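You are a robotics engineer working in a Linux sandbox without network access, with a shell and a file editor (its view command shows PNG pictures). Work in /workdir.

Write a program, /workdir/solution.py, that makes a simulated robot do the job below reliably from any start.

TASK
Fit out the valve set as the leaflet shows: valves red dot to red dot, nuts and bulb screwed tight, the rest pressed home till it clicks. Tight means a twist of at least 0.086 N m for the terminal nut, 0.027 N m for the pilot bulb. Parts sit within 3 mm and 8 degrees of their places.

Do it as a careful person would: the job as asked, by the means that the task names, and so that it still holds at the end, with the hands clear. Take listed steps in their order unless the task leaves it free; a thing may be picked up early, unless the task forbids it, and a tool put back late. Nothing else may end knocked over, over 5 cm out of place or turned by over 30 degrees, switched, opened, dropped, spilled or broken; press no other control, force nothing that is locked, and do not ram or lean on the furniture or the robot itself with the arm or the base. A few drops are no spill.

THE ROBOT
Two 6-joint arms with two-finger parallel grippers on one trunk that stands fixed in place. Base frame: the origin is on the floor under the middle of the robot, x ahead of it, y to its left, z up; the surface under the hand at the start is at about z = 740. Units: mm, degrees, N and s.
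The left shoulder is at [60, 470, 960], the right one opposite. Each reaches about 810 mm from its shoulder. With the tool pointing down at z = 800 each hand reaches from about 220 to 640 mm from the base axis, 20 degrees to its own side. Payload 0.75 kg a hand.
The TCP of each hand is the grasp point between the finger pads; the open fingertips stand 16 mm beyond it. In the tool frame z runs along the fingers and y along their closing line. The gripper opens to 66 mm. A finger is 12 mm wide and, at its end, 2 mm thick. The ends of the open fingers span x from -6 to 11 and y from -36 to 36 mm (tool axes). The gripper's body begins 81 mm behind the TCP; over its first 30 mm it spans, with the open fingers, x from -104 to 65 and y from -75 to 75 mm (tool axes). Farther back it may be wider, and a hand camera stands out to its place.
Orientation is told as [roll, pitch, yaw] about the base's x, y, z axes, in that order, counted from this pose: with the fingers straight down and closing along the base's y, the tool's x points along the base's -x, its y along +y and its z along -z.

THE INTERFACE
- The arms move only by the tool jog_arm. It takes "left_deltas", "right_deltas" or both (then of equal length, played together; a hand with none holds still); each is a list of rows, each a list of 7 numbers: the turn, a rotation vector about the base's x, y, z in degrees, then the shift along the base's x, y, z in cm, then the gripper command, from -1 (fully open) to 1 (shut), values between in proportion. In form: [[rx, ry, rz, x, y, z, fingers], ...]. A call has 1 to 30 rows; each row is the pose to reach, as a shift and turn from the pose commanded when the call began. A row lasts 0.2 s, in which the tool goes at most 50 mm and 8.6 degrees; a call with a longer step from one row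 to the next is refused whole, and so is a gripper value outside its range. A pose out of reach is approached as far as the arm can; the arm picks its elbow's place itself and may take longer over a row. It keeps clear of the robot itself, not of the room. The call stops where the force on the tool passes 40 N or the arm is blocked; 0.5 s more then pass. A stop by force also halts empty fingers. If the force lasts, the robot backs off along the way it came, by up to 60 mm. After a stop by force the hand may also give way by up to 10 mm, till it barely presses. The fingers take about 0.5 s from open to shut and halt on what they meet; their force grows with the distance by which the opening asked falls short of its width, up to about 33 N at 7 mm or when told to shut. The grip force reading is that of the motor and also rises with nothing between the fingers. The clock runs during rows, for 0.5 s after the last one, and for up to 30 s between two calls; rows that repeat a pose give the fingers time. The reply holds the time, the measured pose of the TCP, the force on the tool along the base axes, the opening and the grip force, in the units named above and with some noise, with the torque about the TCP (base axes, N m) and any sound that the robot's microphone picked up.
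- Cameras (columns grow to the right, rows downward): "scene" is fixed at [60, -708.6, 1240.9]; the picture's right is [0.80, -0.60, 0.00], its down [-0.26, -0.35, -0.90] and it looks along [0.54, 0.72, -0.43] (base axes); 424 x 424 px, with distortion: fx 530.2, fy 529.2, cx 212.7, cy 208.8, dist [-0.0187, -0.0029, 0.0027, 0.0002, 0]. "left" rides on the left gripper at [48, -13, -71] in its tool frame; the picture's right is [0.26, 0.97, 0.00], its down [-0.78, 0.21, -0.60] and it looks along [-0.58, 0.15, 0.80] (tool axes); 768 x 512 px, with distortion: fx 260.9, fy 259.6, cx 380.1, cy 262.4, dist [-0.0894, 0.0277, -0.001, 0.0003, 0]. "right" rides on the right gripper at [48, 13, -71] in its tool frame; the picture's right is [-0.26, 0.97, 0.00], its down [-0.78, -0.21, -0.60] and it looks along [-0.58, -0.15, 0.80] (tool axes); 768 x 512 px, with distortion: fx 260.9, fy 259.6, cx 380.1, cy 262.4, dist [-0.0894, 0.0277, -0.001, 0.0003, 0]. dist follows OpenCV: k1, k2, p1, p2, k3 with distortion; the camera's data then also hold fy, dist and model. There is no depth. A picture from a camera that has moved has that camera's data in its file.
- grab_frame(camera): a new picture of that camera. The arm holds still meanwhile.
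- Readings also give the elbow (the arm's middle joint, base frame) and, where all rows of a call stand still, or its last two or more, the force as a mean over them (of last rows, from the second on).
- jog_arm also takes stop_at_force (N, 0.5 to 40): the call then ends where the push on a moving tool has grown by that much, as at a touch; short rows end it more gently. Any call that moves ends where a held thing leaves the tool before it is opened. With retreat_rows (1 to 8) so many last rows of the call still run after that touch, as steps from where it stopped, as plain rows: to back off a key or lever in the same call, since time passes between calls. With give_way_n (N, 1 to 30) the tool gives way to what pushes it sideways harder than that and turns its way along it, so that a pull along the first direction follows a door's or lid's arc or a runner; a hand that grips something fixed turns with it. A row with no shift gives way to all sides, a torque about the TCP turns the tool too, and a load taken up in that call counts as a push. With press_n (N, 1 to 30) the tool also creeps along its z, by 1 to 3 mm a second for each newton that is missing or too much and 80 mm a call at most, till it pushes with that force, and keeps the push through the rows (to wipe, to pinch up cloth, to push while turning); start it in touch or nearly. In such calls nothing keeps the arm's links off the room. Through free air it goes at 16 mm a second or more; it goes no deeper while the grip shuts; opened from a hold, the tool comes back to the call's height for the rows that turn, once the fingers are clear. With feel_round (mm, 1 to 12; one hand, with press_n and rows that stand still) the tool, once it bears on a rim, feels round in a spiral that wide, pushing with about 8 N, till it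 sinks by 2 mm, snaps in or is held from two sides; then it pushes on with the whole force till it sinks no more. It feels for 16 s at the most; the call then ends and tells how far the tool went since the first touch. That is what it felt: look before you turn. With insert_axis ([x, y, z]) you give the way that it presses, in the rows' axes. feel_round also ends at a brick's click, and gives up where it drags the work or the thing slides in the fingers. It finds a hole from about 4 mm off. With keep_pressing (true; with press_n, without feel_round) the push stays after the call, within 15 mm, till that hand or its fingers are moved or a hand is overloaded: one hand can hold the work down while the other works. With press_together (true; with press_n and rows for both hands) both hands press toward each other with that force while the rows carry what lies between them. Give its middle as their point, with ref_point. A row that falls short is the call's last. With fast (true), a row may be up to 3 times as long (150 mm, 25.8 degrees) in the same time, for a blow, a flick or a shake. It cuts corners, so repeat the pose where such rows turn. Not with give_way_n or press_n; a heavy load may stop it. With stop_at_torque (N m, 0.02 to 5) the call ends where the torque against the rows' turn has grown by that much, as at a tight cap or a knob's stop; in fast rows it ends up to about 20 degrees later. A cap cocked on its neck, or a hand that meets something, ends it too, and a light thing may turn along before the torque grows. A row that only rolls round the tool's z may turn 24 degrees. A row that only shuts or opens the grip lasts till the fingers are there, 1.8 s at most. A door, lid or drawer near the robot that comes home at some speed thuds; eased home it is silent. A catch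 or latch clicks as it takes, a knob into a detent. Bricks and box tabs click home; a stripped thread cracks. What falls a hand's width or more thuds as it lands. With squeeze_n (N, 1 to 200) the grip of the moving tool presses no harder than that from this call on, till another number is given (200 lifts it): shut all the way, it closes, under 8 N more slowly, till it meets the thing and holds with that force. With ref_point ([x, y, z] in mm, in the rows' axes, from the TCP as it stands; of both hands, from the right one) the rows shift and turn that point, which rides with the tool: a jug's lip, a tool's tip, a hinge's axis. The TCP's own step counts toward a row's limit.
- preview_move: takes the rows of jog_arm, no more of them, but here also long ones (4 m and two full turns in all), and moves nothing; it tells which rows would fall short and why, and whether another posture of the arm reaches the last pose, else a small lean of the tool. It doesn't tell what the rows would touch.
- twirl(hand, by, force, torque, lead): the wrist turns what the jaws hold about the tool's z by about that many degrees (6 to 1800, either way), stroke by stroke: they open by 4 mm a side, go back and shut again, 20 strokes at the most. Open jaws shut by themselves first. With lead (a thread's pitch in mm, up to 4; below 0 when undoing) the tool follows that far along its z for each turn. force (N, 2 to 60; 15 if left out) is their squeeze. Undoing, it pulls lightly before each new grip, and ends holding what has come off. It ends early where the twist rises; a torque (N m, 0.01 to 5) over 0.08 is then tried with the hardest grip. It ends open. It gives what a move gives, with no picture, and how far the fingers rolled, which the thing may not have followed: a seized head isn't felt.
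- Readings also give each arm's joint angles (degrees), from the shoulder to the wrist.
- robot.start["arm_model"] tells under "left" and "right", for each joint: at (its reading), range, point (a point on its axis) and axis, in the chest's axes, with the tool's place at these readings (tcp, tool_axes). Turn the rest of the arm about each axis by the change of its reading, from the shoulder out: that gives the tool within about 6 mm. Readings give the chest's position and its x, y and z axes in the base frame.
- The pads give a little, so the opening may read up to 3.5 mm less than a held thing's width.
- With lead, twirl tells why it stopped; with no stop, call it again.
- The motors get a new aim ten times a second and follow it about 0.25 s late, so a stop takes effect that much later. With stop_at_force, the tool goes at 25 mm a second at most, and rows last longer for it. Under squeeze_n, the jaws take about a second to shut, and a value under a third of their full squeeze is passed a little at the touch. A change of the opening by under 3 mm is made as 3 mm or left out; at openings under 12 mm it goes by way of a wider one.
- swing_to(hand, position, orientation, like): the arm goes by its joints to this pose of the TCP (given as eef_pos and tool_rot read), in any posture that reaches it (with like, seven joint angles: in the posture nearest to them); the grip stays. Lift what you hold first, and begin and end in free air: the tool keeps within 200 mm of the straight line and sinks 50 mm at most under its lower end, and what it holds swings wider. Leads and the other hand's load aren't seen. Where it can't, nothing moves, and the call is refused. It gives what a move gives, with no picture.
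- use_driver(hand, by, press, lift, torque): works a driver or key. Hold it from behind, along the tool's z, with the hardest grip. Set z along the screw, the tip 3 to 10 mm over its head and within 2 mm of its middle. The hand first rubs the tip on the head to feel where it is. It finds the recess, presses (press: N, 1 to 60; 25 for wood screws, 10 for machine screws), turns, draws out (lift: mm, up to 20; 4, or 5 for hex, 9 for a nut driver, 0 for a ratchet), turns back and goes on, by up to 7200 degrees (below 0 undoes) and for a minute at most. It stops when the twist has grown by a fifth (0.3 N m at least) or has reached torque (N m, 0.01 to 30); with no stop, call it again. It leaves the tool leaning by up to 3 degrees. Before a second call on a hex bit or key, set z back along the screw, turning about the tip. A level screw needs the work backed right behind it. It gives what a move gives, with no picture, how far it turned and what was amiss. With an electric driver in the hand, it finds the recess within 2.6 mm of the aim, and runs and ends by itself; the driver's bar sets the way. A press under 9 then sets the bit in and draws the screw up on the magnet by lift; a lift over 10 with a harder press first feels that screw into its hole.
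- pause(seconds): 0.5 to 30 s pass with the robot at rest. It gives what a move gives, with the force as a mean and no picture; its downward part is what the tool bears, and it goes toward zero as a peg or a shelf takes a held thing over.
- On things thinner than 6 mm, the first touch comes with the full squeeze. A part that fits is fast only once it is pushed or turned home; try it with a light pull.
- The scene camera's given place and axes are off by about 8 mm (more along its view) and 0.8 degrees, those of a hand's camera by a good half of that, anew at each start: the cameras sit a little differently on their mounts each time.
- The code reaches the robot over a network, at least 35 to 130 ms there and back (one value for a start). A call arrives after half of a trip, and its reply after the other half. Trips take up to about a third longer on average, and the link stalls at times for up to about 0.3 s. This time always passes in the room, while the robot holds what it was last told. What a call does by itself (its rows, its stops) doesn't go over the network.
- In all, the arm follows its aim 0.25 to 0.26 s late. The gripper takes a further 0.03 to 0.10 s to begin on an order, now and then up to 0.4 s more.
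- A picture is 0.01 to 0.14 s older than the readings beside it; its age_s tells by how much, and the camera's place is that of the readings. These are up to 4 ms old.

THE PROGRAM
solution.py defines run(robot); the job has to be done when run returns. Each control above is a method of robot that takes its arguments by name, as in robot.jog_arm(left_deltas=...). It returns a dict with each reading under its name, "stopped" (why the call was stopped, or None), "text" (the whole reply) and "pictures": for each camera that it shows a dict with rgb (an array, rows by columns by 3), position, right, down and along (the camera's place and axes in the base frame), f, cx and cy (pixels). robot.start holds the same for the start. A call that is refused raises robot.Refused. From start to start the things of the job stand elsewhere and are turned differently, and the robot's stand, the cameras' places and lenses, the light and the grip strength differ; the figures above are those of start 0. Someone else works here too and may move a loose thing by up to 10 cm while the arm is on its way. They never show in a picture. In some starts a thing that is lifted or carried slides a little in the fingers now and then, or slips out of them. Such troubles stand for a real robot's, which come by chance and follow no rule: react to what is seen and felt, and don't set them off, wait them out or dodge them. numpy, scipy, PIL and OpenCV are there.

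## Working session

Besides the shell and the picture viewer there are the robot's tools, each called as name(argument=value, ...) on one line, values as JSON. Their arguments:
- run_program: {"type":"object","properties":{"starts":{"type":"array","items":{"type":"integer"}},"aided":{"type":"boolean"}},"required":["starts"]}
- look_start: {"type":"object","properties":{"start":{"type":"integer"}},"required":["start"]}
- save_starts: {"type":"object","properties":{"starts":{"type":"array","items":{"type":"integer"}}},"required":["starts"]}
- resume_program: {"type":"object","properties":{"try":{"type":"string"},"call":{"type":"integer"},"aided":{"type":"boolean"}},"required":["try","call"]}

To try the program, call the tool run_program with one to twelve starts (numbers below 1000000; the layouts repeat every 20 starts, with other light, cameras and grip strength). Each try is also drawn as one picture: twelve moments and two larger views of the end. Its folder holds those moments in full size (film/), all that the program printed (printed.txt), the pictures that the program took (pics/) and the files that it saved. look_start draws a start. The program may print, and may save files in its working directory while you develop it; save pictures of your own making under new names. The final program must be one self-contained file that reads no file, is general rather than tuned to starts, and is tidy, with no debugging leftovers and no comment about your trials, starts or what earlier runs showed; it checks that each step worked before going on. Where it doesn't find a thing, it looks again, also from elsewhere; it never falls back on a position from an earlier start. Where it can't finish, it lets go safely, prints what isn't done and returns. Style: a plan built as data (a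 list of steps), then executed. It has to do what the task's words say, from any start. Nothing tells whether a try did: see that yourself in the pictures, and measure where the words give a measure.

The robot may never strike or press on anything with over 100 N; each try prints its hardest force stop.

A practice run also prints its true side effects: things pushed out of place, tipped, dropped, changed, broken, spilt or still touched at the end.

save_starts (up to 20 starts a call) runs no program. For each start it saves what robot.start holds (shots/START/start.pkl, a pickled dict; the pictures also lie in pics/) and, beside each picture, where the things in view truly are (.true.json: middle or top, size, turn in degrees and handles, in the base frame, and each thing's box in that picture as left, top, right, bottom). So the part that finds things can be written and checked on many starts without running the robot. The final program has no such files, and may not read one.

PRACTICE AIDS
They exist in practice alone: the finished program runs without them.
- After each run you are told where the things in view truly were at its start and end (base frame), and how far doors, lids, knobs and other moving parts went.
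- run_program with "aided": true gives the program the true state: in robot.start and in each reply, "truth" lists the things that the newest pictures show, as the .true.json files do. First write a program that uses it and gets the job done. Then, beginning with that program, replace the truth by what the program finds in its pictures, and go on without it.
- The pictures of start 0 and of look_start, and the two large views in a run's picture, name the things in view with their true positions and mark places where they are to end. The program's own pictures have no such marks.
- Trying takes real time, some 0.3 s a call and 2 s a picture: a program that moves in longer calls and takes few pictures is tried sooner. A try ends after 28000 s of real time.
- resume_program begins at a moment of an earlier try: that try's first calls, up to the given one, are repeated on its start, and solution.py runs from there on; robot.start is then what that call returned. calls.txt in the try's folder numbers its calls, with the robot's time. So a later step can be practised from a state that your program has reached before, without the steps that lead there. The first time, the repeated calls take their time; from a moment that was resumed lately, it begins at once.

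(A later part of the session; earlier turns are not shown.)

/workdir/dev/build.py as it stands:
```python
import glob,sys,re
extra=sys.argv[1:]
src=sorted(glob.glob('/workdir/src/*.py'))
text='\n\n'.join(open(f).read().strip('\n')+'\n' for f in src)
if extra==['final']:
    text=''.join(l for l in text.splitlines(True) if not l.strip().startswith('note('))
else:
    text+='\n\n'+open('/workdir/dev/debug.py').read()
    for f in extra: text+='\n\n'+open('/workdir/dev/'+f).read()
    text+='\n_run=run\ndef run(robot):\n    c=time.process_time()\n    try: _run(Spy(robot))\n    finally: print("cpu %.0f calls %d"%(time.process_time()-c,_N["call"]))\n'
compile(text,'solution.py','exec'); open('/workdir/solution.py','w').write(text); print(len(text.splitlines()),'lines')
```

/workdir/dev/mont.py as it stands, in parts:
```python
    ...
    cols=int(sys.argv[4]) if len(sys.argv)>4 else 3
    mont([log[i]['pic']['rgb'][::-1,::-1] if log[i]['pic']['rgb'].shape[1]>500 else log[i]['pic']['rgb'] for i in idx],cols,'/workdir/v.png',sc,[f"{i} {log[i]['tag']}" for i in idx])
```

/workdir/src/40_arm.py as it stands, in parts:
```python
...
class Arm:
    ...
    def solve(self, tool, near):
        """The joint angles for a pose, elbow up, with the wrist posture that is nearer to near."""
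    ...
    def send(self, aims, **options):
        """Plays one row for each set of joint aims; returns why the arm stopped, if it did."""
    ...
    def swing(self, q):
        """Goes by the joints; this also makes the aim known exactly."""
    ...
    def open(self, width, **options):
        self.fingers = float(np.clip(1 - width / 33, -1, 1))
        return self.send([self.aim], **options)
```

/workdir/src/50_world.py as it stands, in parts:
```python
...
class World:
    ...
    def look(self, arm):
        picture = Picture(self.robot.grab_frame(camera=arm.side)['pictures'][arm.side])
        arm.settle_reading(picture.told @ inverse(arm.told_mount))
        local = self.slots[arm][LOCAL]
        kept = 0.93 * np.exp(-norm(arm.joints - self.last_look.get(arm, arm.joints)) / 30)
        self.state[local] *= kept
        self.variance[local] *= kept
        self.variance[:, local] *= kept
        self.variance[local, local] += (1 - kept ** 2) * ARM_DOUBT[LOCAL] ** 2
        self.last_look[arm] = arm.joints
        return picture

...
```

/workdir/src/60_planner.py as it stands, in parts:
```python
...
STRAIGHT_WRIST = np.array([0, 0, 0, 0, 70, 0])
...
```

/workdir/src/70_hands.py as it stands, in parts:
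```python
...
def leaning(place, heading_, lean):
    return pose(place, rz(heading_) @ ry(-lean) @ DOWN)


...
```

```bash
cd /workdir; cat > dev/brief.sh <<'E'
#!/bin/bash
# brief.sh run [from] [to]: the log without routine lines
grep -v -E "glide|track|^[0-9]+ (jog_a|swing).* w [0-9.]+ [0-9.-]+ +(\['stops so far[^']*'\])?$" /workdir/runs/$1/log.txt | sed -e "s/'stops so far[^']*'//; s/  */ /g" | cut -c1-${2:-200}
E
chmod +x dev/brief.sh; dev/brief.sh 010_start14 260
```

```text
 [3] find rack sup 0.62 n 567 [0.62]
 [4] find board sup 0.59 n 762 [0.59]
 [6] find case sup 0.65 n 740 [0.65]
 [14] ===== resistor
 [14] grasp right 4.13 24.00
 [19] part resistor sup 0.45 n 110 score 13.51 [-0.14 -0.31 0.08 0. 0.06 0.98]
 [23] closed 40.80 moved [-0.41 -0.18 -0.39 0.11 -0.15 0.3 ]
 [23] offcentre -0.03
 [25] part resistor sup 0.56 n 116 score 20.15 [ 0.05 0.87 -0.21 -0.4 1. -1.16]
 [29] part resistor sup 0.58 n 114 score 21.83 [0. 0.29 0.06 0. 0.14 0.75]
 [32] part resistor sup 0.63 n 114 score 24.78 [-0.06 -0.13 0.09 0.03 0.26 -0.24]
 [36] STATE [0.39 2.31 7.41] tilt [ 1.3 -22.68] F [ 3.7 5.2 -1.3] w 40.80
 [37] STATE [-0.59 2.92 6.06] tilt [ 1.58 -23.02] F [-1.6 -0.2 5.1] w 40.80
 [38] STATE [-0.75 2.82 5.65] tilt [ 1.56 -23.02] F [-1.1 -2.7 7.9] w 40.80
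 [39] STATE [-1. 3.15 4.43] tilt [ 1.36 -22.87] F [-3.9 -4.5 10.1] w 40.80
 [40] STATE [-0.91 3.28 4.34] tilt [ 1.42 -22.97] F [-4.5 -4.2 15.6] w 40.80
 [41] STATE [-0.78 3.28 4.24] tilt [ 1.34 -22.96] F [-3.2 -4.6 18.3] w 40.80
 [42] STATE [-0.8 3.3 2.94] tilt [ 1.39 -23. ] F [-0.4 -2.1 20.9] w 40.80
 [43] STATE [-0.78 3.4 2.83] tilt [ 1.31 -23. ] F [ 0.5 1.8 28.3] w 40.80
 [44] STATE [-0.68 3.53 2.73] tilt [ 1.29 -23.07] F [-0.6 1.7 30.7] w 40.80
 [45] STATE [-0.65 3.52 2.73] tilt [ 1.27 -23.07] F [-4.5 -5.6 32. ] w 40.80
 [46] part resistor sup 0.65 n 107 score 25.30 [ 0.02 0.13 -0.06 0.04 -0.11 0.49]
 [46] STATE [-0.98 3.25 2.7 ] tilt [ 1.19 -23.09] F [-4.5 -5.6 32. ] w 40.80
 [50] part resistor sup 0.66 n 110 score 25.60 [-1.24 -0.02 2.73 0.02 0.3 0.55]
 [50] ===== copper strap
 [50] grasp right 2.41 8.00
 [55] part copper strap sup 0.43 n 190 score 16.32 [-0.22 0.13 -0.05 -0.14 0.06 -0.11]
 [63] closed 10.80 moved [-0.82 -2.05 -0.01 0.59 -0.2 0.01]
 [63] offcentre 3.13
 [65] part copper strap sup 0.59 n 141 score 24.58 [-0.47 0.22 -0.69 0.06 1.88 0.54]
 [68] part copper strap sup 0.53 n 140 score 21.22 [ 0.18 -0.21 0.36 -1.05 -0.22 0.07]
 [71] part copper strap sup 0.57 n 135 score 22.87 [-0.4 0.21 -0.72 -0.36 0.8 0.33]
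 [75] STATE [ 1.26 -0.73 12.51] tilt [-0.35 0.02] F [ 2.3 2.1 -2.8] w 10.80
 [76] STATE [-1.29 0.81 9.84] tilt [ 0.36 -0.35] F [-2.5 -1.6 4.2] w 10.80
 [77] STATE [-0.7 -0.39 4.62] tilt [0.17 0.02] F [0. 0.1 2. ] w 10.80
 [78] STATE [-0.16 -0.26 -0.29] tilt [0.02 0.03] F [-1.8 -0.9 4. ] w 10.80
 [79] part copper strap sup 0.61 n 115 score 22.87 [-1.18 0.24 -1.02 0.08 0.26 -0.02]
 [79] STATE [-2.24 0.51 -1.44] tilt [ 0.39 -0.06] F [-1.8 -0.9 4. ] w 10.80
 [83] part copper strap sup 0.59 n 141 score 21.66 [-2.32 0.64 -3.53 -0.16 1.34 -1.11]
 [83] ===== left knob
 [83] grasp right 1.61 12.00
 [87] part left knob sup 0.47 n 98 score 11.32 [ 0.06 -0.05 -0.01 -0.03 -0.1 -0. ]
 [92] closed 19.20 moved [-0.82 0.47 0.05 -0.14 -0.24 0.19]
 [92] offcentre -1.26
 [94] part left knob sup 0.47 n 92 score 11.51 [ 0.47 0.05 0.27 0.44 -0.91 0.08]
 [98] part left knob sup 0.57 n 91 score 18.28 [-0.13 0.22 0.16 1.12 0.48 -0.03]
 [101] part left knob sup 0.56 n 91 score 17.66 [ 0.03 -0.07 -0.05 -0.28 -0.07 0.01]
 [105] STATE [ 0.48 0.6 10.21] tilt [-0.02 -0.26] F [ 7.9 9.2 -1.7] w 19.20
 [106] STATE [ 0.25 -0.51 9.54] tilt [0.01 0.07] F [-6. -7.8 1.1] w 19.20
 [107] STATE [ 0.19 -0.39 3.65] tilt [-0.14 0.34] F [-6.4 -9.2 1.5] w 19.20
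 [108] STATE [ 0.26 -0.39 1.34] tilt [-0.02 0.15] F [1.5 2.4 9.3] w 19.20
 [109] STATE [ 0.27 -0.27 1.22] tilt [-0.02 -0.16] F [ 2.3 1.3 12. ] w 19.20
 [110] STATE [ 0.37 -0.28 1.32] tilt [-0. -0.14] F [-3.7 -6.1 12.2] w 19.20
 [111] STATE [ 0.45 -0.27 1.21] tilt [ 0.01 -0.13] F [ 1.2 1.5 16.9] w 19.20
 [112] STATE [ 0.43 -0.15 1.11] tilt [ 0.1 -0.2] F [ 1.4 1.5 20.8] w 19.20
 [113] STATE [ 0.54 -0.18 1.02] tilt [ 0.07 -0.1 ] F [-0.9 -0.9 23. ] w 19.20
114 jog_a r3 t98.7 [439.1, 9.3, 812.8] F [-5.6, -6.9, 25.7] T [0.04, -0.07, 0.02] w 19.2 32.7 ['heard: snap']
 [114] STATE [ 1.09 -0.02 -0.17] tilt [-0.08 0.01] F [-5.6 -6.9 25.7] w 19.20
 [115] STATE [ 0.96 0.11 -1.28] tilt [ 0. -0.06] F [-0.1 0.6 29.2] w 19.20
 [116] STATE [ 0.73 0.04 -2.18] tilt [ 0.08 -0.12] F [ 0.5 0.8 31. ] w 19.20
 [117] part left knob sup 0.64 n 92 score 20.09 [ 0.14 0.04 2.13 -0.51 -0.79 0.04]
 [117] STATE [ 0.22 0.34 -0.24] tilt [-0.71 0.14] F [ 0.5 0.8 31. ] w 19.20
 [121] part left knob sup 0.64 n 94 score 21.97 [ 0.12 -0.1 0.31 1.12 -0.09 -0. ]
 [121] ===== right wheel
 [121] grasp right 1.24 24.00
 [126] part right wheel sup 0.58 n 195 score 24.46 [ 0.04 -0.01 0.05 -0.07 0.08 0. ]
 [130] closed 27.00 moved [-0.54 -0.12 0.24 0.01 -0.19 -0.05]
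 [130] offcentre -0.06
 [132] part right wheel sup 0.66 n 188 score 29.43 [-0.01 0.4 -0.06 0.09 -0.23 0.01]
 [136] part right wheel sup 0.59 n 189 score 23.99 [0.08 0.01 0.05 0.19 0.2 0.02]
 [139] part right wheel sup 0.54 n 190 score 21.13 [ 0.01 -0.08 0.11 0.21 0.05 -0. ]
 [143] STATE [ 1.01 0.47 20.16] tilt [-0.44 -0.03] F [-0.2 0.3 -2.5] w 27.00
 [144] STATE [-0.6 1.46 17.2 ] tilt [ 0.26 -0.35] F [1.8 3.6 0.1] w 27.00
 [145] STATE [ 1.06 -0.65 9.97] tilt [-0.31 0.23] F [-4.7 -5.3 1.6] w 27.00
 [146] STATE [ 1. -0.35 5.96] tilt [-0.45 0.24] F [-4.7 -5.6 0.7] w 27.00
 [147] STATE [ 0.07 -0.25 4.18] tilt [-0.13 0.06] F [3.5 6.3 0.2] w 27.00
 [148] STATE [ 0.04 -0.06 1.17] tilt [-0.05 -0.08] F [-1.7 -2.2 10.7] w 27.00
 [149] STATE [ 0.16 -0.21 1.27] tilt [-0.11 0.04] F [-5.9 -8.9 8. ] w 27.00
 [150] STATE [ 0.25 -0.11 1.27] tilt [-0.12 0.04] F [-4.5 -6.3 11.5] w 27.00
 [151] STATE [ 0.22 -0.09 1.18] tilt [-0.01 0.01] F [-4.9 -6.9 15.4] w 27.00
 [152] STATE [ 0.31 -0. 1.18] tilt [-0.01 0.05] F [-1.3 -2. 21.2] w 27.00
 [153] STATE [ 0.46 -0.01 1.18] tilt [-0.11 0.06] F [-4.3 -5.1 21. ] w 27.00
 [154] STATE [0.56 0. 1.17] tilt [-0.14 0.04] F [-4.7 -5.8 24.7] w 27.00
155 jog_a r3 t134.7 [438.9, 60.2, 816.6] F [1.9, 2.1, 28.8] T [0.02, 0.03, -0.04] w 27.0 33.3 ['heard: snap']
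 [155] STATE [ 0.99 -0.12 0.07] tilt [-0.23 0.12] F [ 1.9 2.1 28.8] w 27.00
 [156] STATE [ 0.97 -0.08 -0.83] tilt [-0.16 0.04] F [ 2.5 3.4 33.4] w 27.00
 [157] part right wheel sup 0.38 n 188 score 10.83 [ 0.07 -0.34 1. 0.05 -0.12 -0.01]
 [157] STATE [0.19 0. 0.26] tilt [-0.04 -0.11] F [ 2.5 3.4 33.4] w 27.00
 [161] part right wheel sup 0.41 n 213 score 13.23 [-0.34 -0.15 -0.06 0.14 0.41 -0. ]
 [161] ===== condenser
 [161] grasp right 0.43 8.00
 [165] part condenser sup 0.34 n 75 score 6.10 [-0.1 -0.12 0.03 -0.21 -0.01 -0.22]
 [172] closed 14.80 moved [-2. 0.62 -1.66 -0.07 -0.29 0.13]
 [172] offcentre -0.44
 [174] part condenser sup 0.41 n 69 score 6.57 [ 1.56 2.73 0.43 1.62 -1.7 0.57]
 [177] part condenser sup 0.53 n 69 score 15.04 [-1.42 0.08 -0.04 0.08 2.01 -0.03]
 [180] part condenser sup 0.55 n 69 score 17.18 [ 0.03 0.05 -0.08 0.02 0.05 -0.01]
 [184] STATE [-0.5 0.17 13.14] tilt [0.09 0.03] F [ 0.1 -0.1 -1.8] w 14.80
 [185] STATE [-0.24 0.91 8.43] tilt [ 0.12 -0.28] F [-1. -1.6 1.2] w 14.80
 [186] STATE [0.1 1.54 4.43] tilt [ 0.18 -0.4 ] F [2.5 0.5 2.4] w 14.80
 [187] STATE [-0.01 1.81 2.23] tilt [ 0.2 -0.36] F [ 0.3 -2. 2. ] w 14.80
 [188] STATE [ 0.61 1.72 -0.98] tilt [ 0.02 -0.21] F [-4.8 -4.8 3.5] w 14.80
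 [189] STATE [ 0.26 2.14 -1.27] tilt [ 0.04 -0.23] F [ 2.8 3.1 14.7] w 14.80
 [190] STATE [ 0.31 2.19 -1.27] tilt [-0. -0.17] F [-3.5 -3.8 16.2] w 14.80
 [191] STATE [ 0.4 2.2 -1.38] tilt [ 0.01 -0.18] F [ 2.3 0.9 20.2] w 14.80
 [192] STATE [ 0.4 2.19 -1.58] tilt [ 0. -0.17] F [-3.9 -3.7 23. ] w 14.80
193 jog_a r3 t167.3 [500.1, -75.7, 830.5] F [0.9, 1.0, 28.7] T [0.1, -0.01, -0.02] w 14.9 33.5 ['heard: snap']
 [193] STATE [ 0.78 1.74 -2.58] tilt [-0.1 -0.08] F [ 0.9 1. 28.7] w 14.90
 [194] STATE [ 0.83 1.89 -2.57] tilt [ 0.11 -0.28] F [ 5.2 4.5 34.4] w 14.80
 [195] STATE [ 0.86 1.97 -2.57] tilt [ 0.05 -0.23] F [ 0.6 1.4 36.1] w 14.80
 [196] part condenser sup 0.59 n 62 score 18.12 [-0.12 1.3 0.55 2.43 0.02 0.4 ]
 [196] STATE [ 0.21 3.04 -2.02] tilt [ 0.18 -2.67] F [ 0.6 1.4 36.1] w 14.80
 [200] part condenser sup 0.64 n 61 score 19.89 [-0.09 1.28 -1.43 1.4 -0.09 -0.08]
 [200] ===== green coil
 [200] grasp left 0.48 12.00
 [206] part green coil sup 0.43 n 181 score 13.96 [ 0.2 -0.41 0.75 -0.03 0.24 -0.91]
 [209] closed 14.20 moved [ 0.06 -0.21 0.3 -0.02 0. -0.04]
 [209] offcentre 0.15
 [211] part green coil sup 0.49 n 174 score 17.60 [-0.65 0.64 -1.58 0.1 0.13 0.94]
 [215] part green coil sup 0.43 n 175 score 15.17 [ 0.52 -0.18 0.22 0.02 -0.45 0.09]
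 [218] part green coil sup 0.43 n 179 score 15.44 [ 0.21 -0.03 0.11 -0.02 -0.16 -0.07]
 [222] STATE [-0.36 -1.47 12.3 ] tilt [0.22 0.27] F [-1.1 1. -3.7] w 14.20
 [223] STATE [0.55 0.21 8.53] tilt [-0.19 -0.12] F [ 2.1 -4. 2.7] w 14.20
 [224] STATE [-0.63 -0.81 0.29] tilt [0.19 0.18] F [-3.9 2.5 3.3] w 14.20
 [225] STATE [0.23 0.93 0.21] tilt [ 0.03 -0.25] F [ 3.2 -4.8 7.8] w 14.20
 [226] STATE [0.5 1.16 0.3 ] tilt [ 0.05 -0.19] F [-5.8 4.4 8.7] w 14.20
 [227] STATE [0.61 1.27 0.2 ] tilt [ 0.04 -0.2 ] F [-6.1 5.5 13.4] w 14.20
 [228] STATE [0.73 1.69 0.3 ] tilt [-0.07 -0.21] F [-4.5 5.5 16.7] w 14.20
 [229] STATE [0.73 1.69 0.3 ] tilt [-0.07 -0.21] F [-4.2 4. 19.2] w 14.20
230 jog_a l3 t201.7 [502.2, 81.9, 866.3] F [-6.5, 5.1, 25.7] T [-0.05, -0.07, 0.01] w 14.2 34.0 ['heard: snap']
 [230] STATE [-0.34 -0.27 -0.92] tilt [0.17 0.22] F [-6.5 5.1 25.7] w 14.20
 [231] STATE [-0.44 -0.29 -0.91] tilt [0.17 0.15] F [-1.5 0.8 31.6] w 14.20
 [232] STATE [-0.63 0.28 -4.21] tilt [ 0.16 -0.07] F [-3.9 4.9 27.7] w 13.70
233 jog_a l3 t205.3 [502.0, 82.2, 860.1] F [-1.5, 0.4, 2.2] T [-0.14, -0.17, -0.01] w 13.2 33.4 stopped in row 3 (left hand): the force on the tool passed its limit at 40 N (the readings are from after the stop); the commanded pose is now the measured one [, '
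 [233] STATE [-0.5 -0.25 -7.11] tilt [0.07 0.02] F [-1.5 0.4 2.2] w 13.20
 [234] part green coil sup 0.41 n 159 score 9.58 [ 1.95 1.89 2.18 0.36 -2.04 -1.31]
 [234] STATE [ 1.47 1.67 -4.59] tilt [-2.01 -0.18] F [-1.5 0.4 2.2] w 13.20
 [238] part green coil sup 0.55 n 120 score 19.62 [ 0.37 -0.33 2.05 0.66 0.49 -0.06]
 [238] ===== second valve
 [238] grasp left 2.35 28.00
 [242] part second valve sup 0.54 n 180 score 23.31 [ 0.14 0.07 -0.19 -0.12 -0.13 -0.85]
 [247] closed 38.20 moved [ 0.24 0.23 0.23 0.04 -0.01 0.01]
 [247] offcentre 0.11
 [249] part second valve sup 0.48 n 194 score 19.26 [-0.71 0.03 -0.13 0.62 -0.1 0.46]
 [253] part second valve sup 0.64 n 193 score 29.80 [ 0.21 -0.1 0.25 0.16 -0.28 -0.26]
 [255] part second valve sup 0.64 n 196 score 29.95 [ 0.03 0.07 0.02 0.09 -0.07 0.09]
 [259] STATE [-0.53 1.41 13.96] tilt [-0.02 -0.17] F [ 6.7 -6. 0.5] w 38.00
 [260] STATE [-0.56 1.53 7.18] tilt [-0.18 -0.42] F [ 2.9 -1.7 4.5] w 38.00
 [261] STATE [-0.53 1.54 7.16] tilt [-0.13 -0.19] F [-6. 7.7 2.7] w 38.00
 [262] STATE [1.74 4.05 6.11] tilt [-0.56 -0.84] F [ 2. -0.8 8.1] w 38.00
 [263] STATE [2.33 4.54 5.25] tilt [-0.23 -0.16] F [-5.8 4.2 7.2] w 38.00
 [264] STATE [3.04 5.51 4.55] tilt [-0.28 -0.32] F [-1.8 2. 12.5] w 38.00
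 [265] STATE [3.56 6.16 3.54] tilt [-0.12 -0.17] F [-5. 3.8 16.3] w 38.00
 [266] STATE [4.08 6.69 3.23] tilt [-0.15 -0.19] F [-7.1 5.1 20.3] w 37.90
267 jog_a l3 t237.1 [564.3, 37.7, 857.5] F [4.1, -3.1, 21.4] T [0.08, 0.0, 0.0] w 35.8 32.8 ['heard: snap', ]
 [267] STATE [ 2.16 4.94 -6.32] tilt [0.53 0.48] F [ 4.1 -3.1 21.4] w 35.80
 [268] STATE [ 2.74 5.71 -6.48] tilt [ 0.05 -0.06] F [ 5.6 -4.7 30.1] w 35.80
 [269] STATE [ 2.83 5.82 -6.47] tilt [-0.03 -0.15] F [ 3.4 -2. 33.7] w 35.80
 [270] STATE [ 2.83 5.82 -6.47] tilt [-0.03 -0.15] F [-0.2 0.6 36.9] w 35.80
 [271] part second valve sup 0.42 n 163 score 8.87 [ 2.93 1.79 1.25 -0.47 -1.7 -0.05]
 [271] STATE [ 6.81 7.78 -4.85] tilt [-1.88 0.28] F [-0.2 0.6 36.9] w 35.80
 [275] part second valve sup 0.62 n 188 score 25.25 [ 0.21 1.74 1.83 -2.4 2.19 -0.28]
 [275] ===== blue valve
 [275] via table left 0.04
 [280] part blue valve sup 0.55 n 98 score 19.61 [-0.24 -0.26 0.44 0.06 -0.12 -0.27]
 [285] closed 37.20 moved [-0.97 0.46 -1.41 -0.13 -0.2 -0.12]
 [285] offcentre -0.32
 [287] part blue valve sup 0.57 n 119 score 21.62 [ 0.46 0.64 1.58 0.44 -0.17 0.01]
 [292] STATE [1.24 0.42 2.29] tilt [-0.22 -0.07] F [ 0. -1.9 9.1] w 37.20
 [296] part blue valve sup 0.60 n 88 score 20.80 [-1.15 0.84 -0.24 -0.15 -0.3 0.41]
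 [296] grasp right 0.57 16.00
 [302] part blue valve sup 0.76 n 148 score 36.33 [-1.65 0.47 0.13 0.25 0.12 -0.26]
 [307] closed 37.90 moved [-0.08 0.14 -0.28 0.03 -0.02 0.17]
 [307] offcentre 0.90
 [309] part blue valve sup 0.71 n 183 score 35.26 [-0.21 -1.53 0.79 -0.34 0.84 0.73]
 [313] part blue valve sup 0.69 n 184 score 34.78 [ 0.04 -0.09 -0.16 -0.15 -0.08 0.05]
 [316] part blue valve sup 0.70 n 183 score 35.71 [ 0.04 0.04 -0.01 -0. -0.03 -0.03]
 [318] STATE [-0.19 0.4 12.99] tilt [ 0.13 -0.11] F [5.4 3.9 0.2] w 37.90
 [319] STATE [1. 0.34 9.46] tilt [-0.27 -0.12] F [-0.1 -0.5 4.3] w 37.90
 [320] STATE [-1. 2.4 7.66] tilt [ 0.27 -0.58] F [4.3 1.8 6.6] w 37.90
 [321] STATE [-1.19 2.99 7.38] tilt [ 0.17 -0.26] F [-3.2 -1.8 7.1] w 37.80
 [322] STATE [-1.55 3.43 7.09] tilt [ 0.21 -0.29] F [-1.9 -0.9 12. ] w 37.80
 [323] STATE [-2.51 4.05 5.88] tilt [ 0.18 -0.25] F [-3. -1.3 15.2] w 37.80
 [324] STATE [-3.02 4.92 5.28] tilt [ 0.17 -0.24] F [-4.5 -4.1 18.2] w 37.80
 [325] STATE [-3.05 5.29 4.88] tilt [ 0.03 -0.16] F [-5. -3.6 20. ] w 37.80
326 jog_a r3 t296.1 [559.2, -101.8, 856.8] F [4.2, 2.3, 22.5] T [0.04, 0.14, -0.04] w 35.3 32.8 ['heard: snap', ]
 [326] STATE [-1.82 2. -6.19] tilt [-0.48 0.84] F [ 4.2 2.3 22.5] w 35.30
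 [327] STATE [-0.85 4.28 -7.14] tilt [-0.03 -0.35] F [ 6.5 3.9 33.1] w 35.00
 [328] STATE [-0.13 3.53 -7.44] tilt [-0.21 -0.07] F [-8.1 -7.4 31.2] w 35.00
 [329] part blue valve sup 0.33 n 145 score 0.23 [-5.49 3.83 3.06 1.75 4.01 -0.11]
 [329] STATE [-6.39 7.87 -4.41] tilt [ 3.86 -1.81] F [-8.1 -7.4 31.2] w 35.00
 [333] part blue valve sup 0.68 n 178 score 32.92 [-0. 1.46 1.49 -2.56 -1.59 0.15]
```

View /workdir/runs/010_start14/film.png

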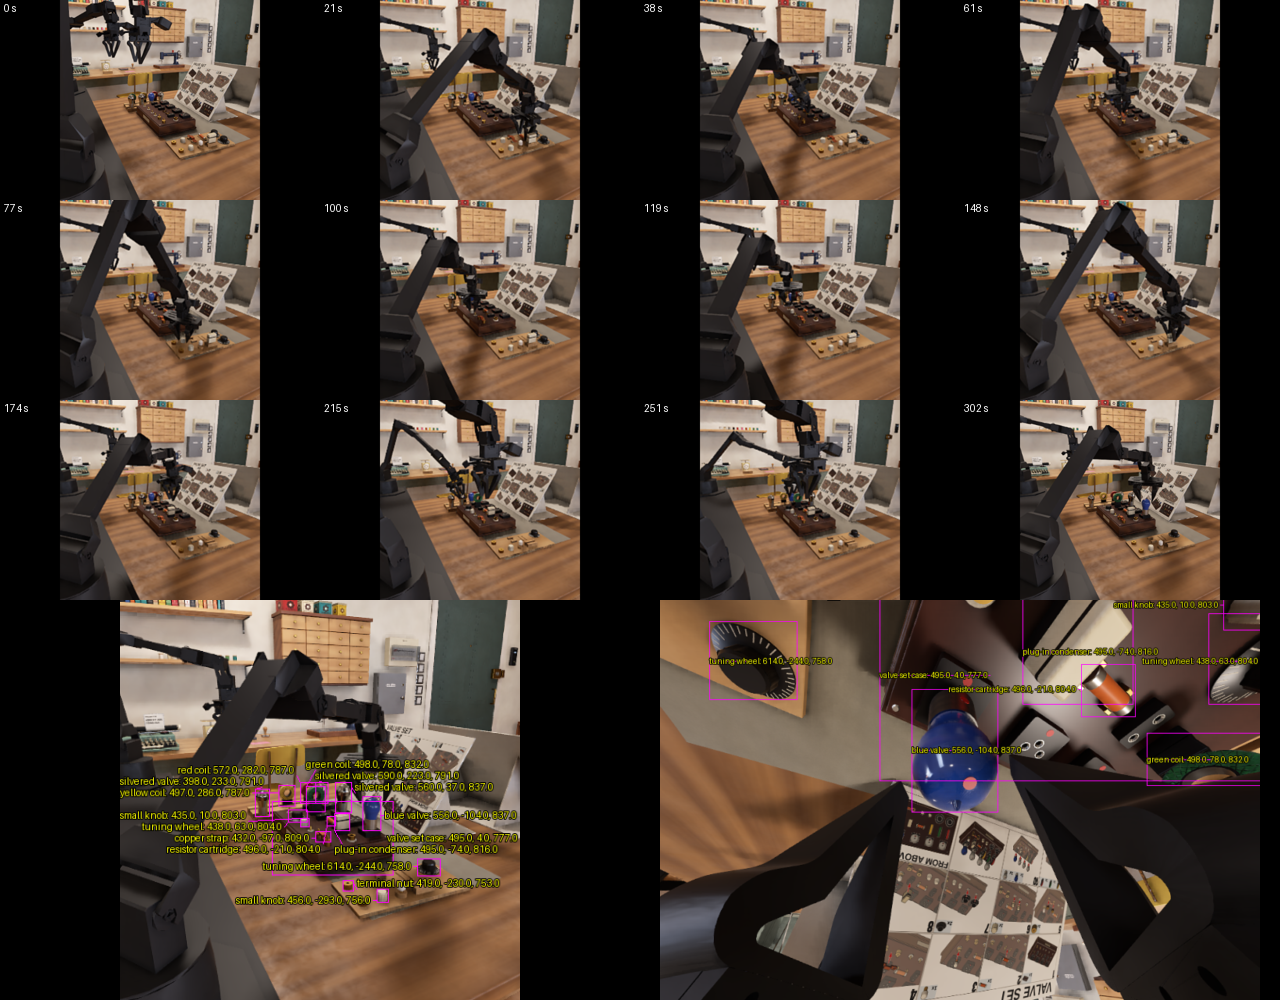

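```bash
cd /workdir; cat > dev/ov.py <<'E'
import sys,cv2,numpy as np,glob,os
# ov.py run tag... [crop=x,y,w,h] [cols=n] [raw] ; crops in 768x512 px of the flipped picture
run=sys.argv[1]; tags=[a for a in sys.argv[2:] if '=' not in a]; o=dict(a.split('=') for a in sys.argv[2:] if '=' in a)
x,y,w,h=map(int,o.get('crop','234,130,300,300').split(',')); cols=int(o.get('cols',3)); sc=float(o.get('s',1.6)); ims=[]
calls=[l.split() for l in open('/workdir/runs/%s/calls.txt'%run) if l[0].isdigit()]
for t in tags:
    if t.endswith('r'):
        k=sum(1 for c in calls if c[-1]=='grab_frame' and int(c[0])<=int(t[:-1])); f=sorted(g for g in glob.glob('/workdir/runs/%s/pics/*.png'%run) if not os.path.basename(g).startswith('000'))[k-1]
        im=cv2.imread(f)[::-1,::-1]; im=(((im/255.)**.7)*255).astype('u1')[y:y+h,x:x+w]
    else: im=cv2.imread('/workdir/runs/%s/ov/%04d.jpg'%(run,int(t)))[2*y:2*(y+h),2*x:2*(x+w)]
    im=cv2.resize(im,(int(w*sc),int(h*sc)),interpolation=cv2.INTER_CUBIC if sc>=2 or t.endswith('r') else cv2.INTER_AREA); cv2.putText(im,t,(3,14),0,.5,(0,255,255)); ims.append(im)
while len(ims)%cols: ims.append(ims[0]*0)
cv2.imwrite('/workdir/v.png',np.vstack([np.hstack(ims[k:k+cols]) for k in range(0,len(ims),cols)]))
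E
ls runs/010_start14/pics | head -8; python dev/ov.py 010_start14 32r 46r 50r 255 271 275 316 329 333 crop=244,170,280,280
```

```text
000_left.json
000_left.png
000_right.json
000_right.png
000_scene.json
000_scene.png
003_left.json
003_left.png
```

View /workdir/v.png

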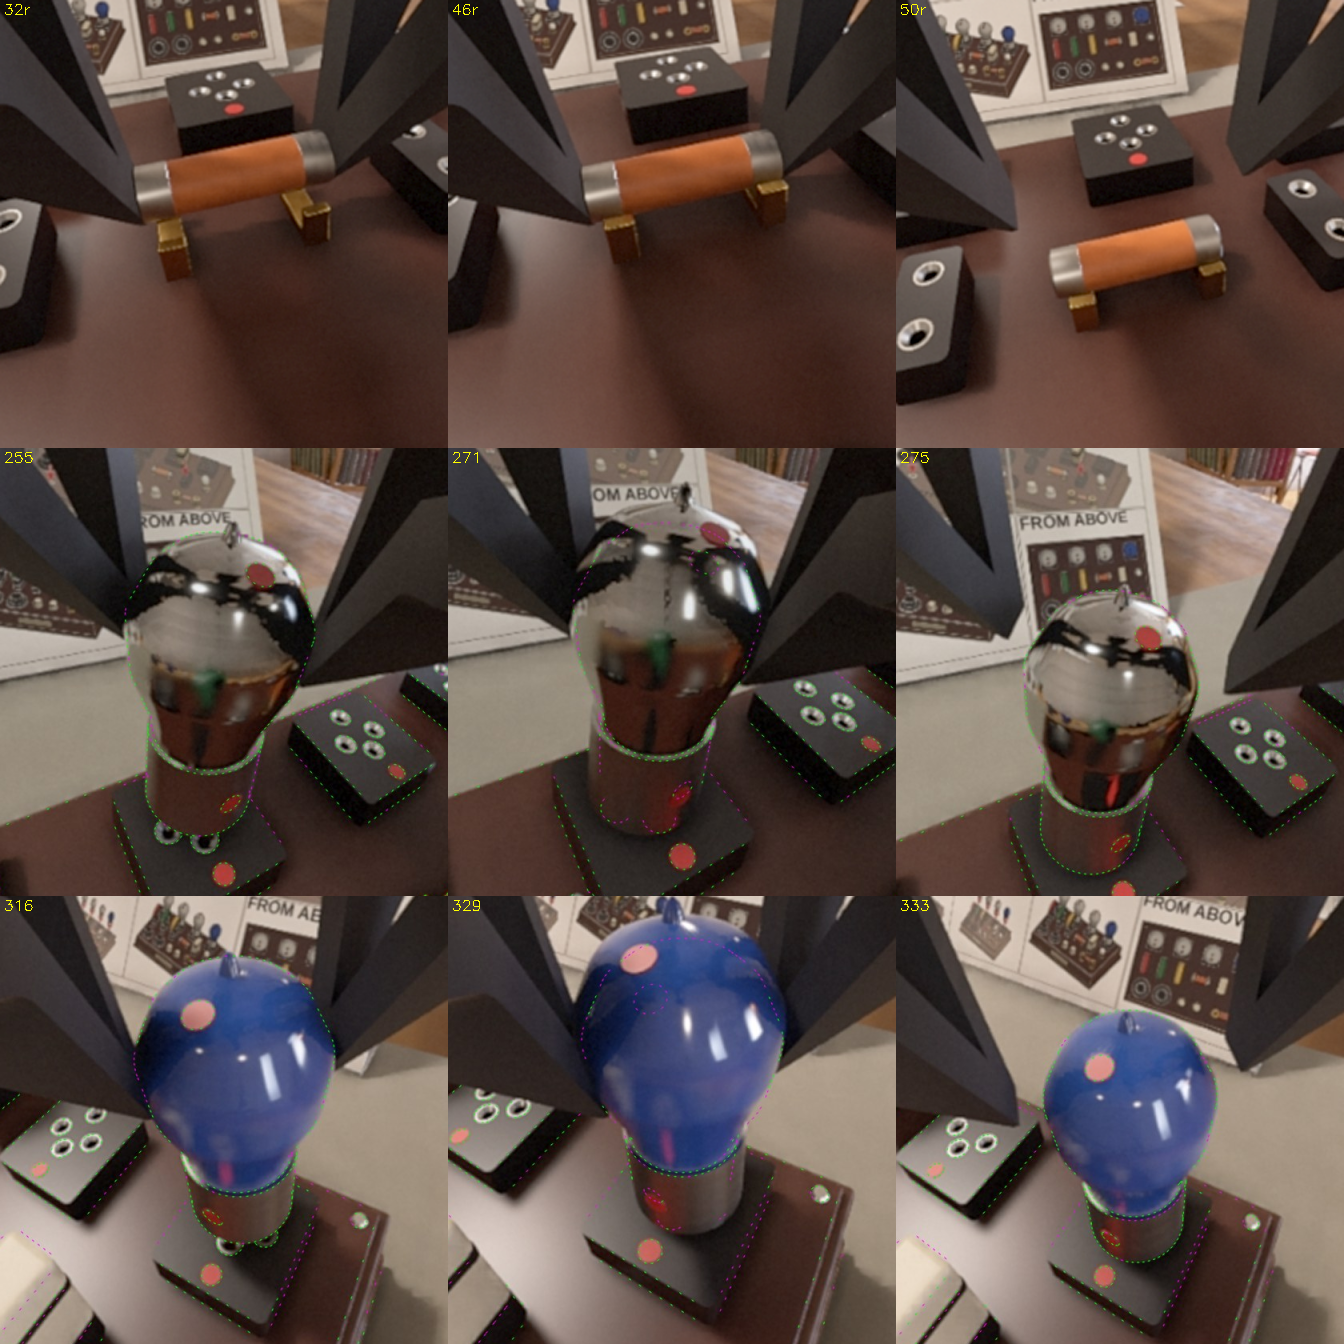

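```bash
cd /workdir; awk '$1>=33 && $1<=50 && $1!~/\[/' runs/010_start14/log.txt | cut -c1-200; grep -E "\[(5[5-9]|6[0-3]|17[0-2]|16[6-9])\] glide" runs/010_start14/log.txt | cut -c1-220; python dev/ov.py 010_start14 55 65 79 83 165 174 180 200 211 crop=244,170,280,280
```

```text
33 jog_a r1 t28.4 [496.3, -22.4, 822.2] F [0.5, 1.1, 1.8] T [-0.02, 0.07, 0.01] w 40.8 33.4   
34 jog_a r1 t29.2 [495.7, -24.3, 820.3] F [0.1, -0.3, 0.6] T [0.03, 0.02, 0.04] w 40.8 32.7   
35 jog_a r1 t29.9 [496.5, -23.8, 820.7] F [0.2, -0.5, -2.2] T [0.12, 0.01, 0.02] w 40.8 33.4   
36 jog_a r1 t30.7 [496.3, -23.4, 820.7] F [3.7, 5.2, -1.3] T [-0.03, -0.02, -0.05] w 40.8 33.0   
37 jog_a r1 t31.5 [496.8, -22.5, 819.3] F [-1.6, -0.2, 5.1] T [-0.04, 0.12, 0.18] w 40.8 32.4   
38 jog_a r3 t32.6 [496.7, -22.3, 818.9] F [-1.1, -2.7, 7.9] T [-0.07, -0.02, 0.08] w 40.8 33.4   
39 jog_a r3 t33.8 [497.1, -22.0, 817.7] F [-3.9, -4.5, 10.1] T [0.17, -0.13, 0.21] w 40.8 33.0   
40 jog_a r3 t34.9 [497.2, -22.1, 817.6] F [-4.5, -4.2, 15.6] T [0.1, 0.01, 0.15] w 40.8 33.2   
41 jog_a r3 t36.1 [497.2, -22.2, 817.5] F [-3.2, -4.6, 18.3] T [0.09, -0.09, 0.2] w 40.8 33.1   
42 jog_a r3 t37.2 [497.2, -22.2, 816.2] F [-0.4, -2.1, 20.9] T [-0.07, -0.1, 0.16] w 40.8 32.5   
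43 jog_a r3 t38.4 [497.3, -22.2, 816.1] F [0.5, 1.8, 28.3] T [-0.14, 0.06, 0.1] w 40.8 33.4   
44 jog_a r3 t39.6 [497.4, -22.3, 816.0] F [-0.6, 1.7, 30.7] T [-0.19, -0.01, 0.09] w 40.8 33.5   
45 jog_a r3 t40.7 [497.4, -22.3, 816.0] F [-4.5, -5.6, 32.0] T [-0.07, -0.23, 0.02] w 40.8 33.0   
47 jog_a r2 t41.9 [497.0, -21.8, 815.9] F [-0.8, 0.3, 4.7] T [-0.02, -0.16, -0.06] w 40.8 33.0   
48 jog_a r1 t42.9 [496.3, -21.8, 814.5] F [2.9, 3.6, 0.4] T [-0.08, 0.09, 0.01] w 51.8 0.2   
49 jog_a r2 t43.9 [495.3, -22.0, 842.4] F [0.1, 0.7, -2.5] T [0.03, -0.08, -0.04] w 51.8 0.1   
  [56] glide err [-1.91 -1.59 -0.94] rot [-0.14  0.48  0.23] q [ 25.32  40.58  84.24   7.6   53.03 -71.07] e [ 0.33  0.5   0.45 -0.24  0.5   0.26]
  [57] glide err [2.89 0.46 1.11] rot [ 0.28 -0.5  -0.09] q [ 25.32  40.6   83.77   7.62  52.37 -70.84] e [-0.22  0.54  0.92  0.08  0.05 -0.35]
  [58] glide err [ 0.57 -0.89  1.08] rot [-0.06  0.22 -0.11] q [ 25.3   40.59  83.75   7.51  53.18 -70.68] e [-0.3   0.86 -0.03  0.09  0.2  -0.21]
  [59] glide err [ 1.28 -0.43  0.19] rot [ 0.06 -0.2   0.04] q [ 25.33  40.6   83.95   7.51  52.55 -70.87] e [-0.27  1.07  0.12  0.04  0.26 -0.09]
  [60] glide err [ 1.35 -0.17  1.69] rot [ 0.29 -0.5  -0.24] q [ 25.33  41.14  84.41   7.76  51.16 -70.91] e [-0.29  0.18  0.49 -0.17 -0.19  0.13]
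  [61] glide err [-0.07 -0.74 -0.04] rot [-0.01  0.16 -0.04] q [ 25.33  41.49  84.08   7.7   51.89 -70.99] e [-0.3   0.36  1.09  0.17 -0.34  0.07]
  [62] glide err [ 0.92 -0.43  0.66] rot [-0.08  0.08  0.07] q [ 25.36  41.56  83.78   7.55  52.08 -70.96] e [-0.28  0.75  0.44  0.06  0.51 -0.17]
  [166] glide err [ 0.79 -0.16  1.18] rot [ 0.17 -0.7   0.12] q [20.6  39.67 82.05 -5.6  51.39 22.15] e [-0.25  0.29  0.55  0.11 -0.41 -0.48]
  [167] glide err [-1.33 -1.09 -0.87] rot [-0.25  0.53 -0.41] q [20.6  40.21 81.34 -5.55 52.89 22.54] e [-0.27  0.59  0.87 -0.15 -0.05 -0.09]
  [168] glide err [-0.52 -0.42 -1.55] rot [-0.12  0.07 -0.1 ] q [20.64 40.19 81.59 -5.6  52.18 22.35] e [-0.25  2.1   0.17 -0.23  0.16  0.53]
  [169] glide err [ 0.44  1.04 -0.32] rot [ 0.28 -0.21 -0.06] q [20.65 40.91 81.73 -5.33 50.9  22.26] e [-0.17  0.49  0.21  0.06 -0.16  0.41]
  [170] glide err [-2.77 -0.51 -2.08] rot [-0.25  0.77  0.17] q [20.66 41.09 81.68 -5.43 51.86 22.03] e [-0.06  0.73  0.79  0.42  0.    0.19]
  [171] glide err [-0.48 -0.14 -0.86] rot [-0.15  0.18  0.08] q [20.65 41.03 81.58 -5.61 51.44 22.24] e [ 0.06  2.11  0.78  0.27  0.32 -0.44]
```

View /workdir/v.png

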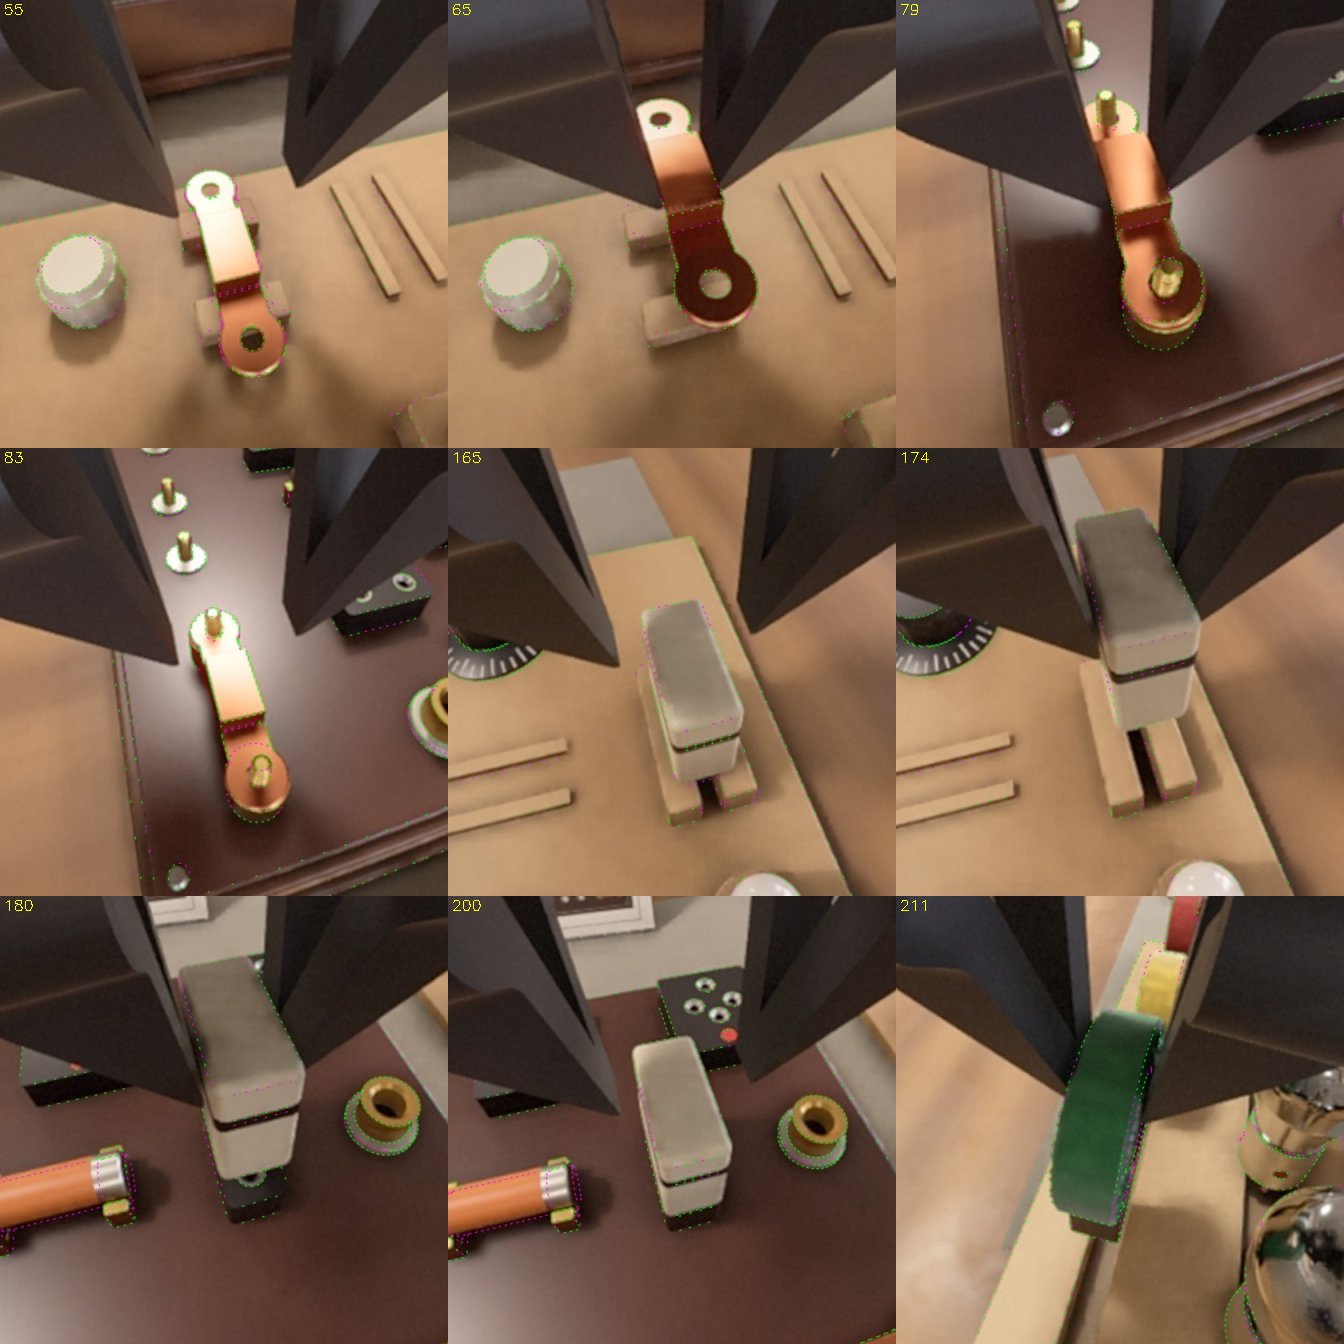

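```bash
cd /workdir; cat > dev/x3.py <<'E'
def run(robot):
    L=Arm(robot,'left'); R=Arm(robot,'right'); near=STRAIGHT_WRIST; D={}
    L.swing(L.solve(leaning((350,300,1000),0,0),near))
    q0=np.array([22,30,80,-5,52,22.])
    for name in('jog1','jog4','swing','jog1 again'):
        R.swing(q0-3); R.swing(q0); a=R.aim.copy(); out=[]
        for k in range(18):
            a=a+.15
            if name=='swing': R.swing(a+R.sag)
            else: R.send([a]*(4 if name=='jog4' else 1))
            out.append(R.joints-R.aim)
        out=np.array(out); print(name); print((out.T*100).round().astype(int))
E
python dev/build.py x3.py
```

```text
1356 lines
```

run_program(starts=[14])

```text
start 14: the program ran to its end; ended at 75 s after 81 calls; force stops 0; side effects: none; picture: runs/011_start14/film.png
truly, at the start (base frame, mm): valve set case middle [495.0, 4.0, 777.0], turned -91.0 degrees; copper strap middle [500.0, -240.0, 760.0], turned -94.0 degrees; silvered valve middle [462.0, 229.0, 791.0], turned -93.0 degrees; silvered valve middle [590.0, 223.0, 791.0], turned -93.0 degrees; silvered valve middle [398.0, 232.0, 791.0], turned -93.0 degrees; blue valve middle [526.0, 226.0, 791.0], turned -93.0 degrees; red coil middle [572.0, 282.0, 787.0], turned -93.0 degrees; green coil middle [422.0, 289.0, 787.0], turned -93.0 degrees; yellow coil middle [497.0, 286.0, 787.0], turned -93.0 degrees; plug-in condenser middle [546.0, -301.0, 773.0], turned -94.0 degrees; resistor cartridge middle [549.0, -243.0, 754.0], turned -94.0 degrees; tuning wheel middle [614.0, -243.0, 758.0], turned -94.0 degrees; tuning wheel middle [610.0, -303.0, 758.0], turned -94.0 degrees; small knob middle [460.0, -233.0, 756.0], turned -94.0 degrees; small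 knob middle [456.0, -293.0, 756.0], turned -94.0 degrees; terminal nut middle [419.0, -230.0, 753.0], turned -94.0 degrees
truly, at the end (base frame, mm): valve set case middle [495.0, 4.0, 777.0], turned -91.0 degrees; copper strap middle [500.0, -240.0, 760.0], turned -94.0 degrees; silvered valve middle [462.0, 229.0, 791.0], turned -93.0 degrees; silvered valve middle [590.0, 223.0, 791.0], turned -93.0 degrees; silvered valve middle [398.0, 232.0, 791.0], turned -93.0 degrees; blue valve middle [526.0, 226.0, 791.0], turned -93.0 degrees; red coil middle [572.0, 282.0, 787.0], turned -93.0 degrees; green coil middle [422.0, 289.0, 787.0], turned -93.0 degrees; yellow coil middle [497.0, 286.0, 787.0], turned -93.0 degrees; plug-in condenser middle [546.0, -301.0, 773.0], turned -94.0 degrees; resistor cartridge middle [549.0, -243.0, 754.0], turned -94.0 degrees; tuning wheel middle [614.0, -243.0, 758.0], turned -94.0 degrees; tuning wheel middle [610.0, -303.0, 758.0], turned -94.0 degrees; small knob middle [460.0, -233.0, 756.0], turned -94.0 degrees; small knob middle [456.0, -293.0, 756.0], turned -94.0 degrees; terminal nut middle [419.0, -230.0, 753.0], turned -94.0 degrees
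jog1
[[-21 -28 -31 -24 -39 -32 -46 -46 -26 -40 -31 -36 -37 -28 -27 -28 -34 -28]
 [ 57  44  45  57  41  52  38  40  58  61  50  45  45  30  40  49  58  51]
 [ 40  48  41  22  20   7  42  38  26  18  33  29  32  42  26  16   6  15]
 [  7 -18 -16 -24  26   8  16  17  -2   1 -16 -13 -13 -22 -33 -31 -16 -20]
 [  3 -11  15  37  17  16 -16 -22  12  42  -4   0  -8  -7   5  -3  20   4]
 [-36 -30 -41 -36 -56 -28 -42 -48 -22 -31 -31 -42 -51 -51  -2  -9 -27 -28]]
jog4
[[-18 -30 -25 -25 -25 -29 -32 -32 -31 -24 -30 -23 -30 -32 -23 -33 -34 -38]
 [ 50  53  56  52  42  42  40  40  41  49  57  50  46  57  43  38  43  42]
 [ 26  20  12  13  32  25  37  35  37  31  10  21  32   7  20  29  34  23]
 [-11 -11 -15 -22 -25 -21 -17 -20 -13 -18 -15 -19 -16 -19 -20 -11  -6  -4]
 [  5   9  15   7  -4 -15 -15  -5 -14  -8  -1 -11   7  11   5  -1  -8 -12]
 [-41  -3   0  -4  -4  -8 -17 -24 -28 -27 -41 -47 -12 -19 -25 -37 -45 -57]]
swing
[[-14 -30 -31 -32 -24 -30 -34 -37 -33 -37 -44 -34 -22 -33 -26 -29 -24 -24]
 [ 50  48  57  55  49  50  48  46  55  53  52  45  38  31  48  56  43  40]
 [ 18  24  14   1  12  31  26  11  13  24  17  22  33  46  35  24  37  25]
 [-24 -20 -26 -26 -38 -27 -23 -24 -12  -9  -6 -12 -28 -29 -18 -22 -27 -32]
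 [  5   7  11  11  -1  -3   8   8   2   4   6  -1  -7 -20   5  23 -11   3]
 [-11 -25 -28 -36 -28 -41 -44 -46 -46 -46 -60 -61   3  -6 -10  -6 -13 -18]]
jog1 again
[[-15 -25 -36 -37 -34 -38 -41 -34 -43 -48 -44 -46 -38 -41 -38 -39 -42 -42]
 [ 41  53  42  42  40  42  39  33  41  44  37  39  41  42  37  41  46  42]
 [ 42  31  30  27  42  31  22  44  35  20  43  27  38  28  34  20  10  31]
 [-44 -40  -6  -8  -5  -6  -9  -2   7  10   1  -2  -5  -7 -10  -2   4   4]
 [-11   8 -11  -8  -8  -6  -9 -23  -9  -1 -18 -17  -8  -2  -9   0  -5 -19]
 [ 10  -6 -18 -24 -24 -36 -43 -36 -47 -58 -63 -69 -29 -26 -35 -45 -51 -56]]
cpu 0 calls 81
```

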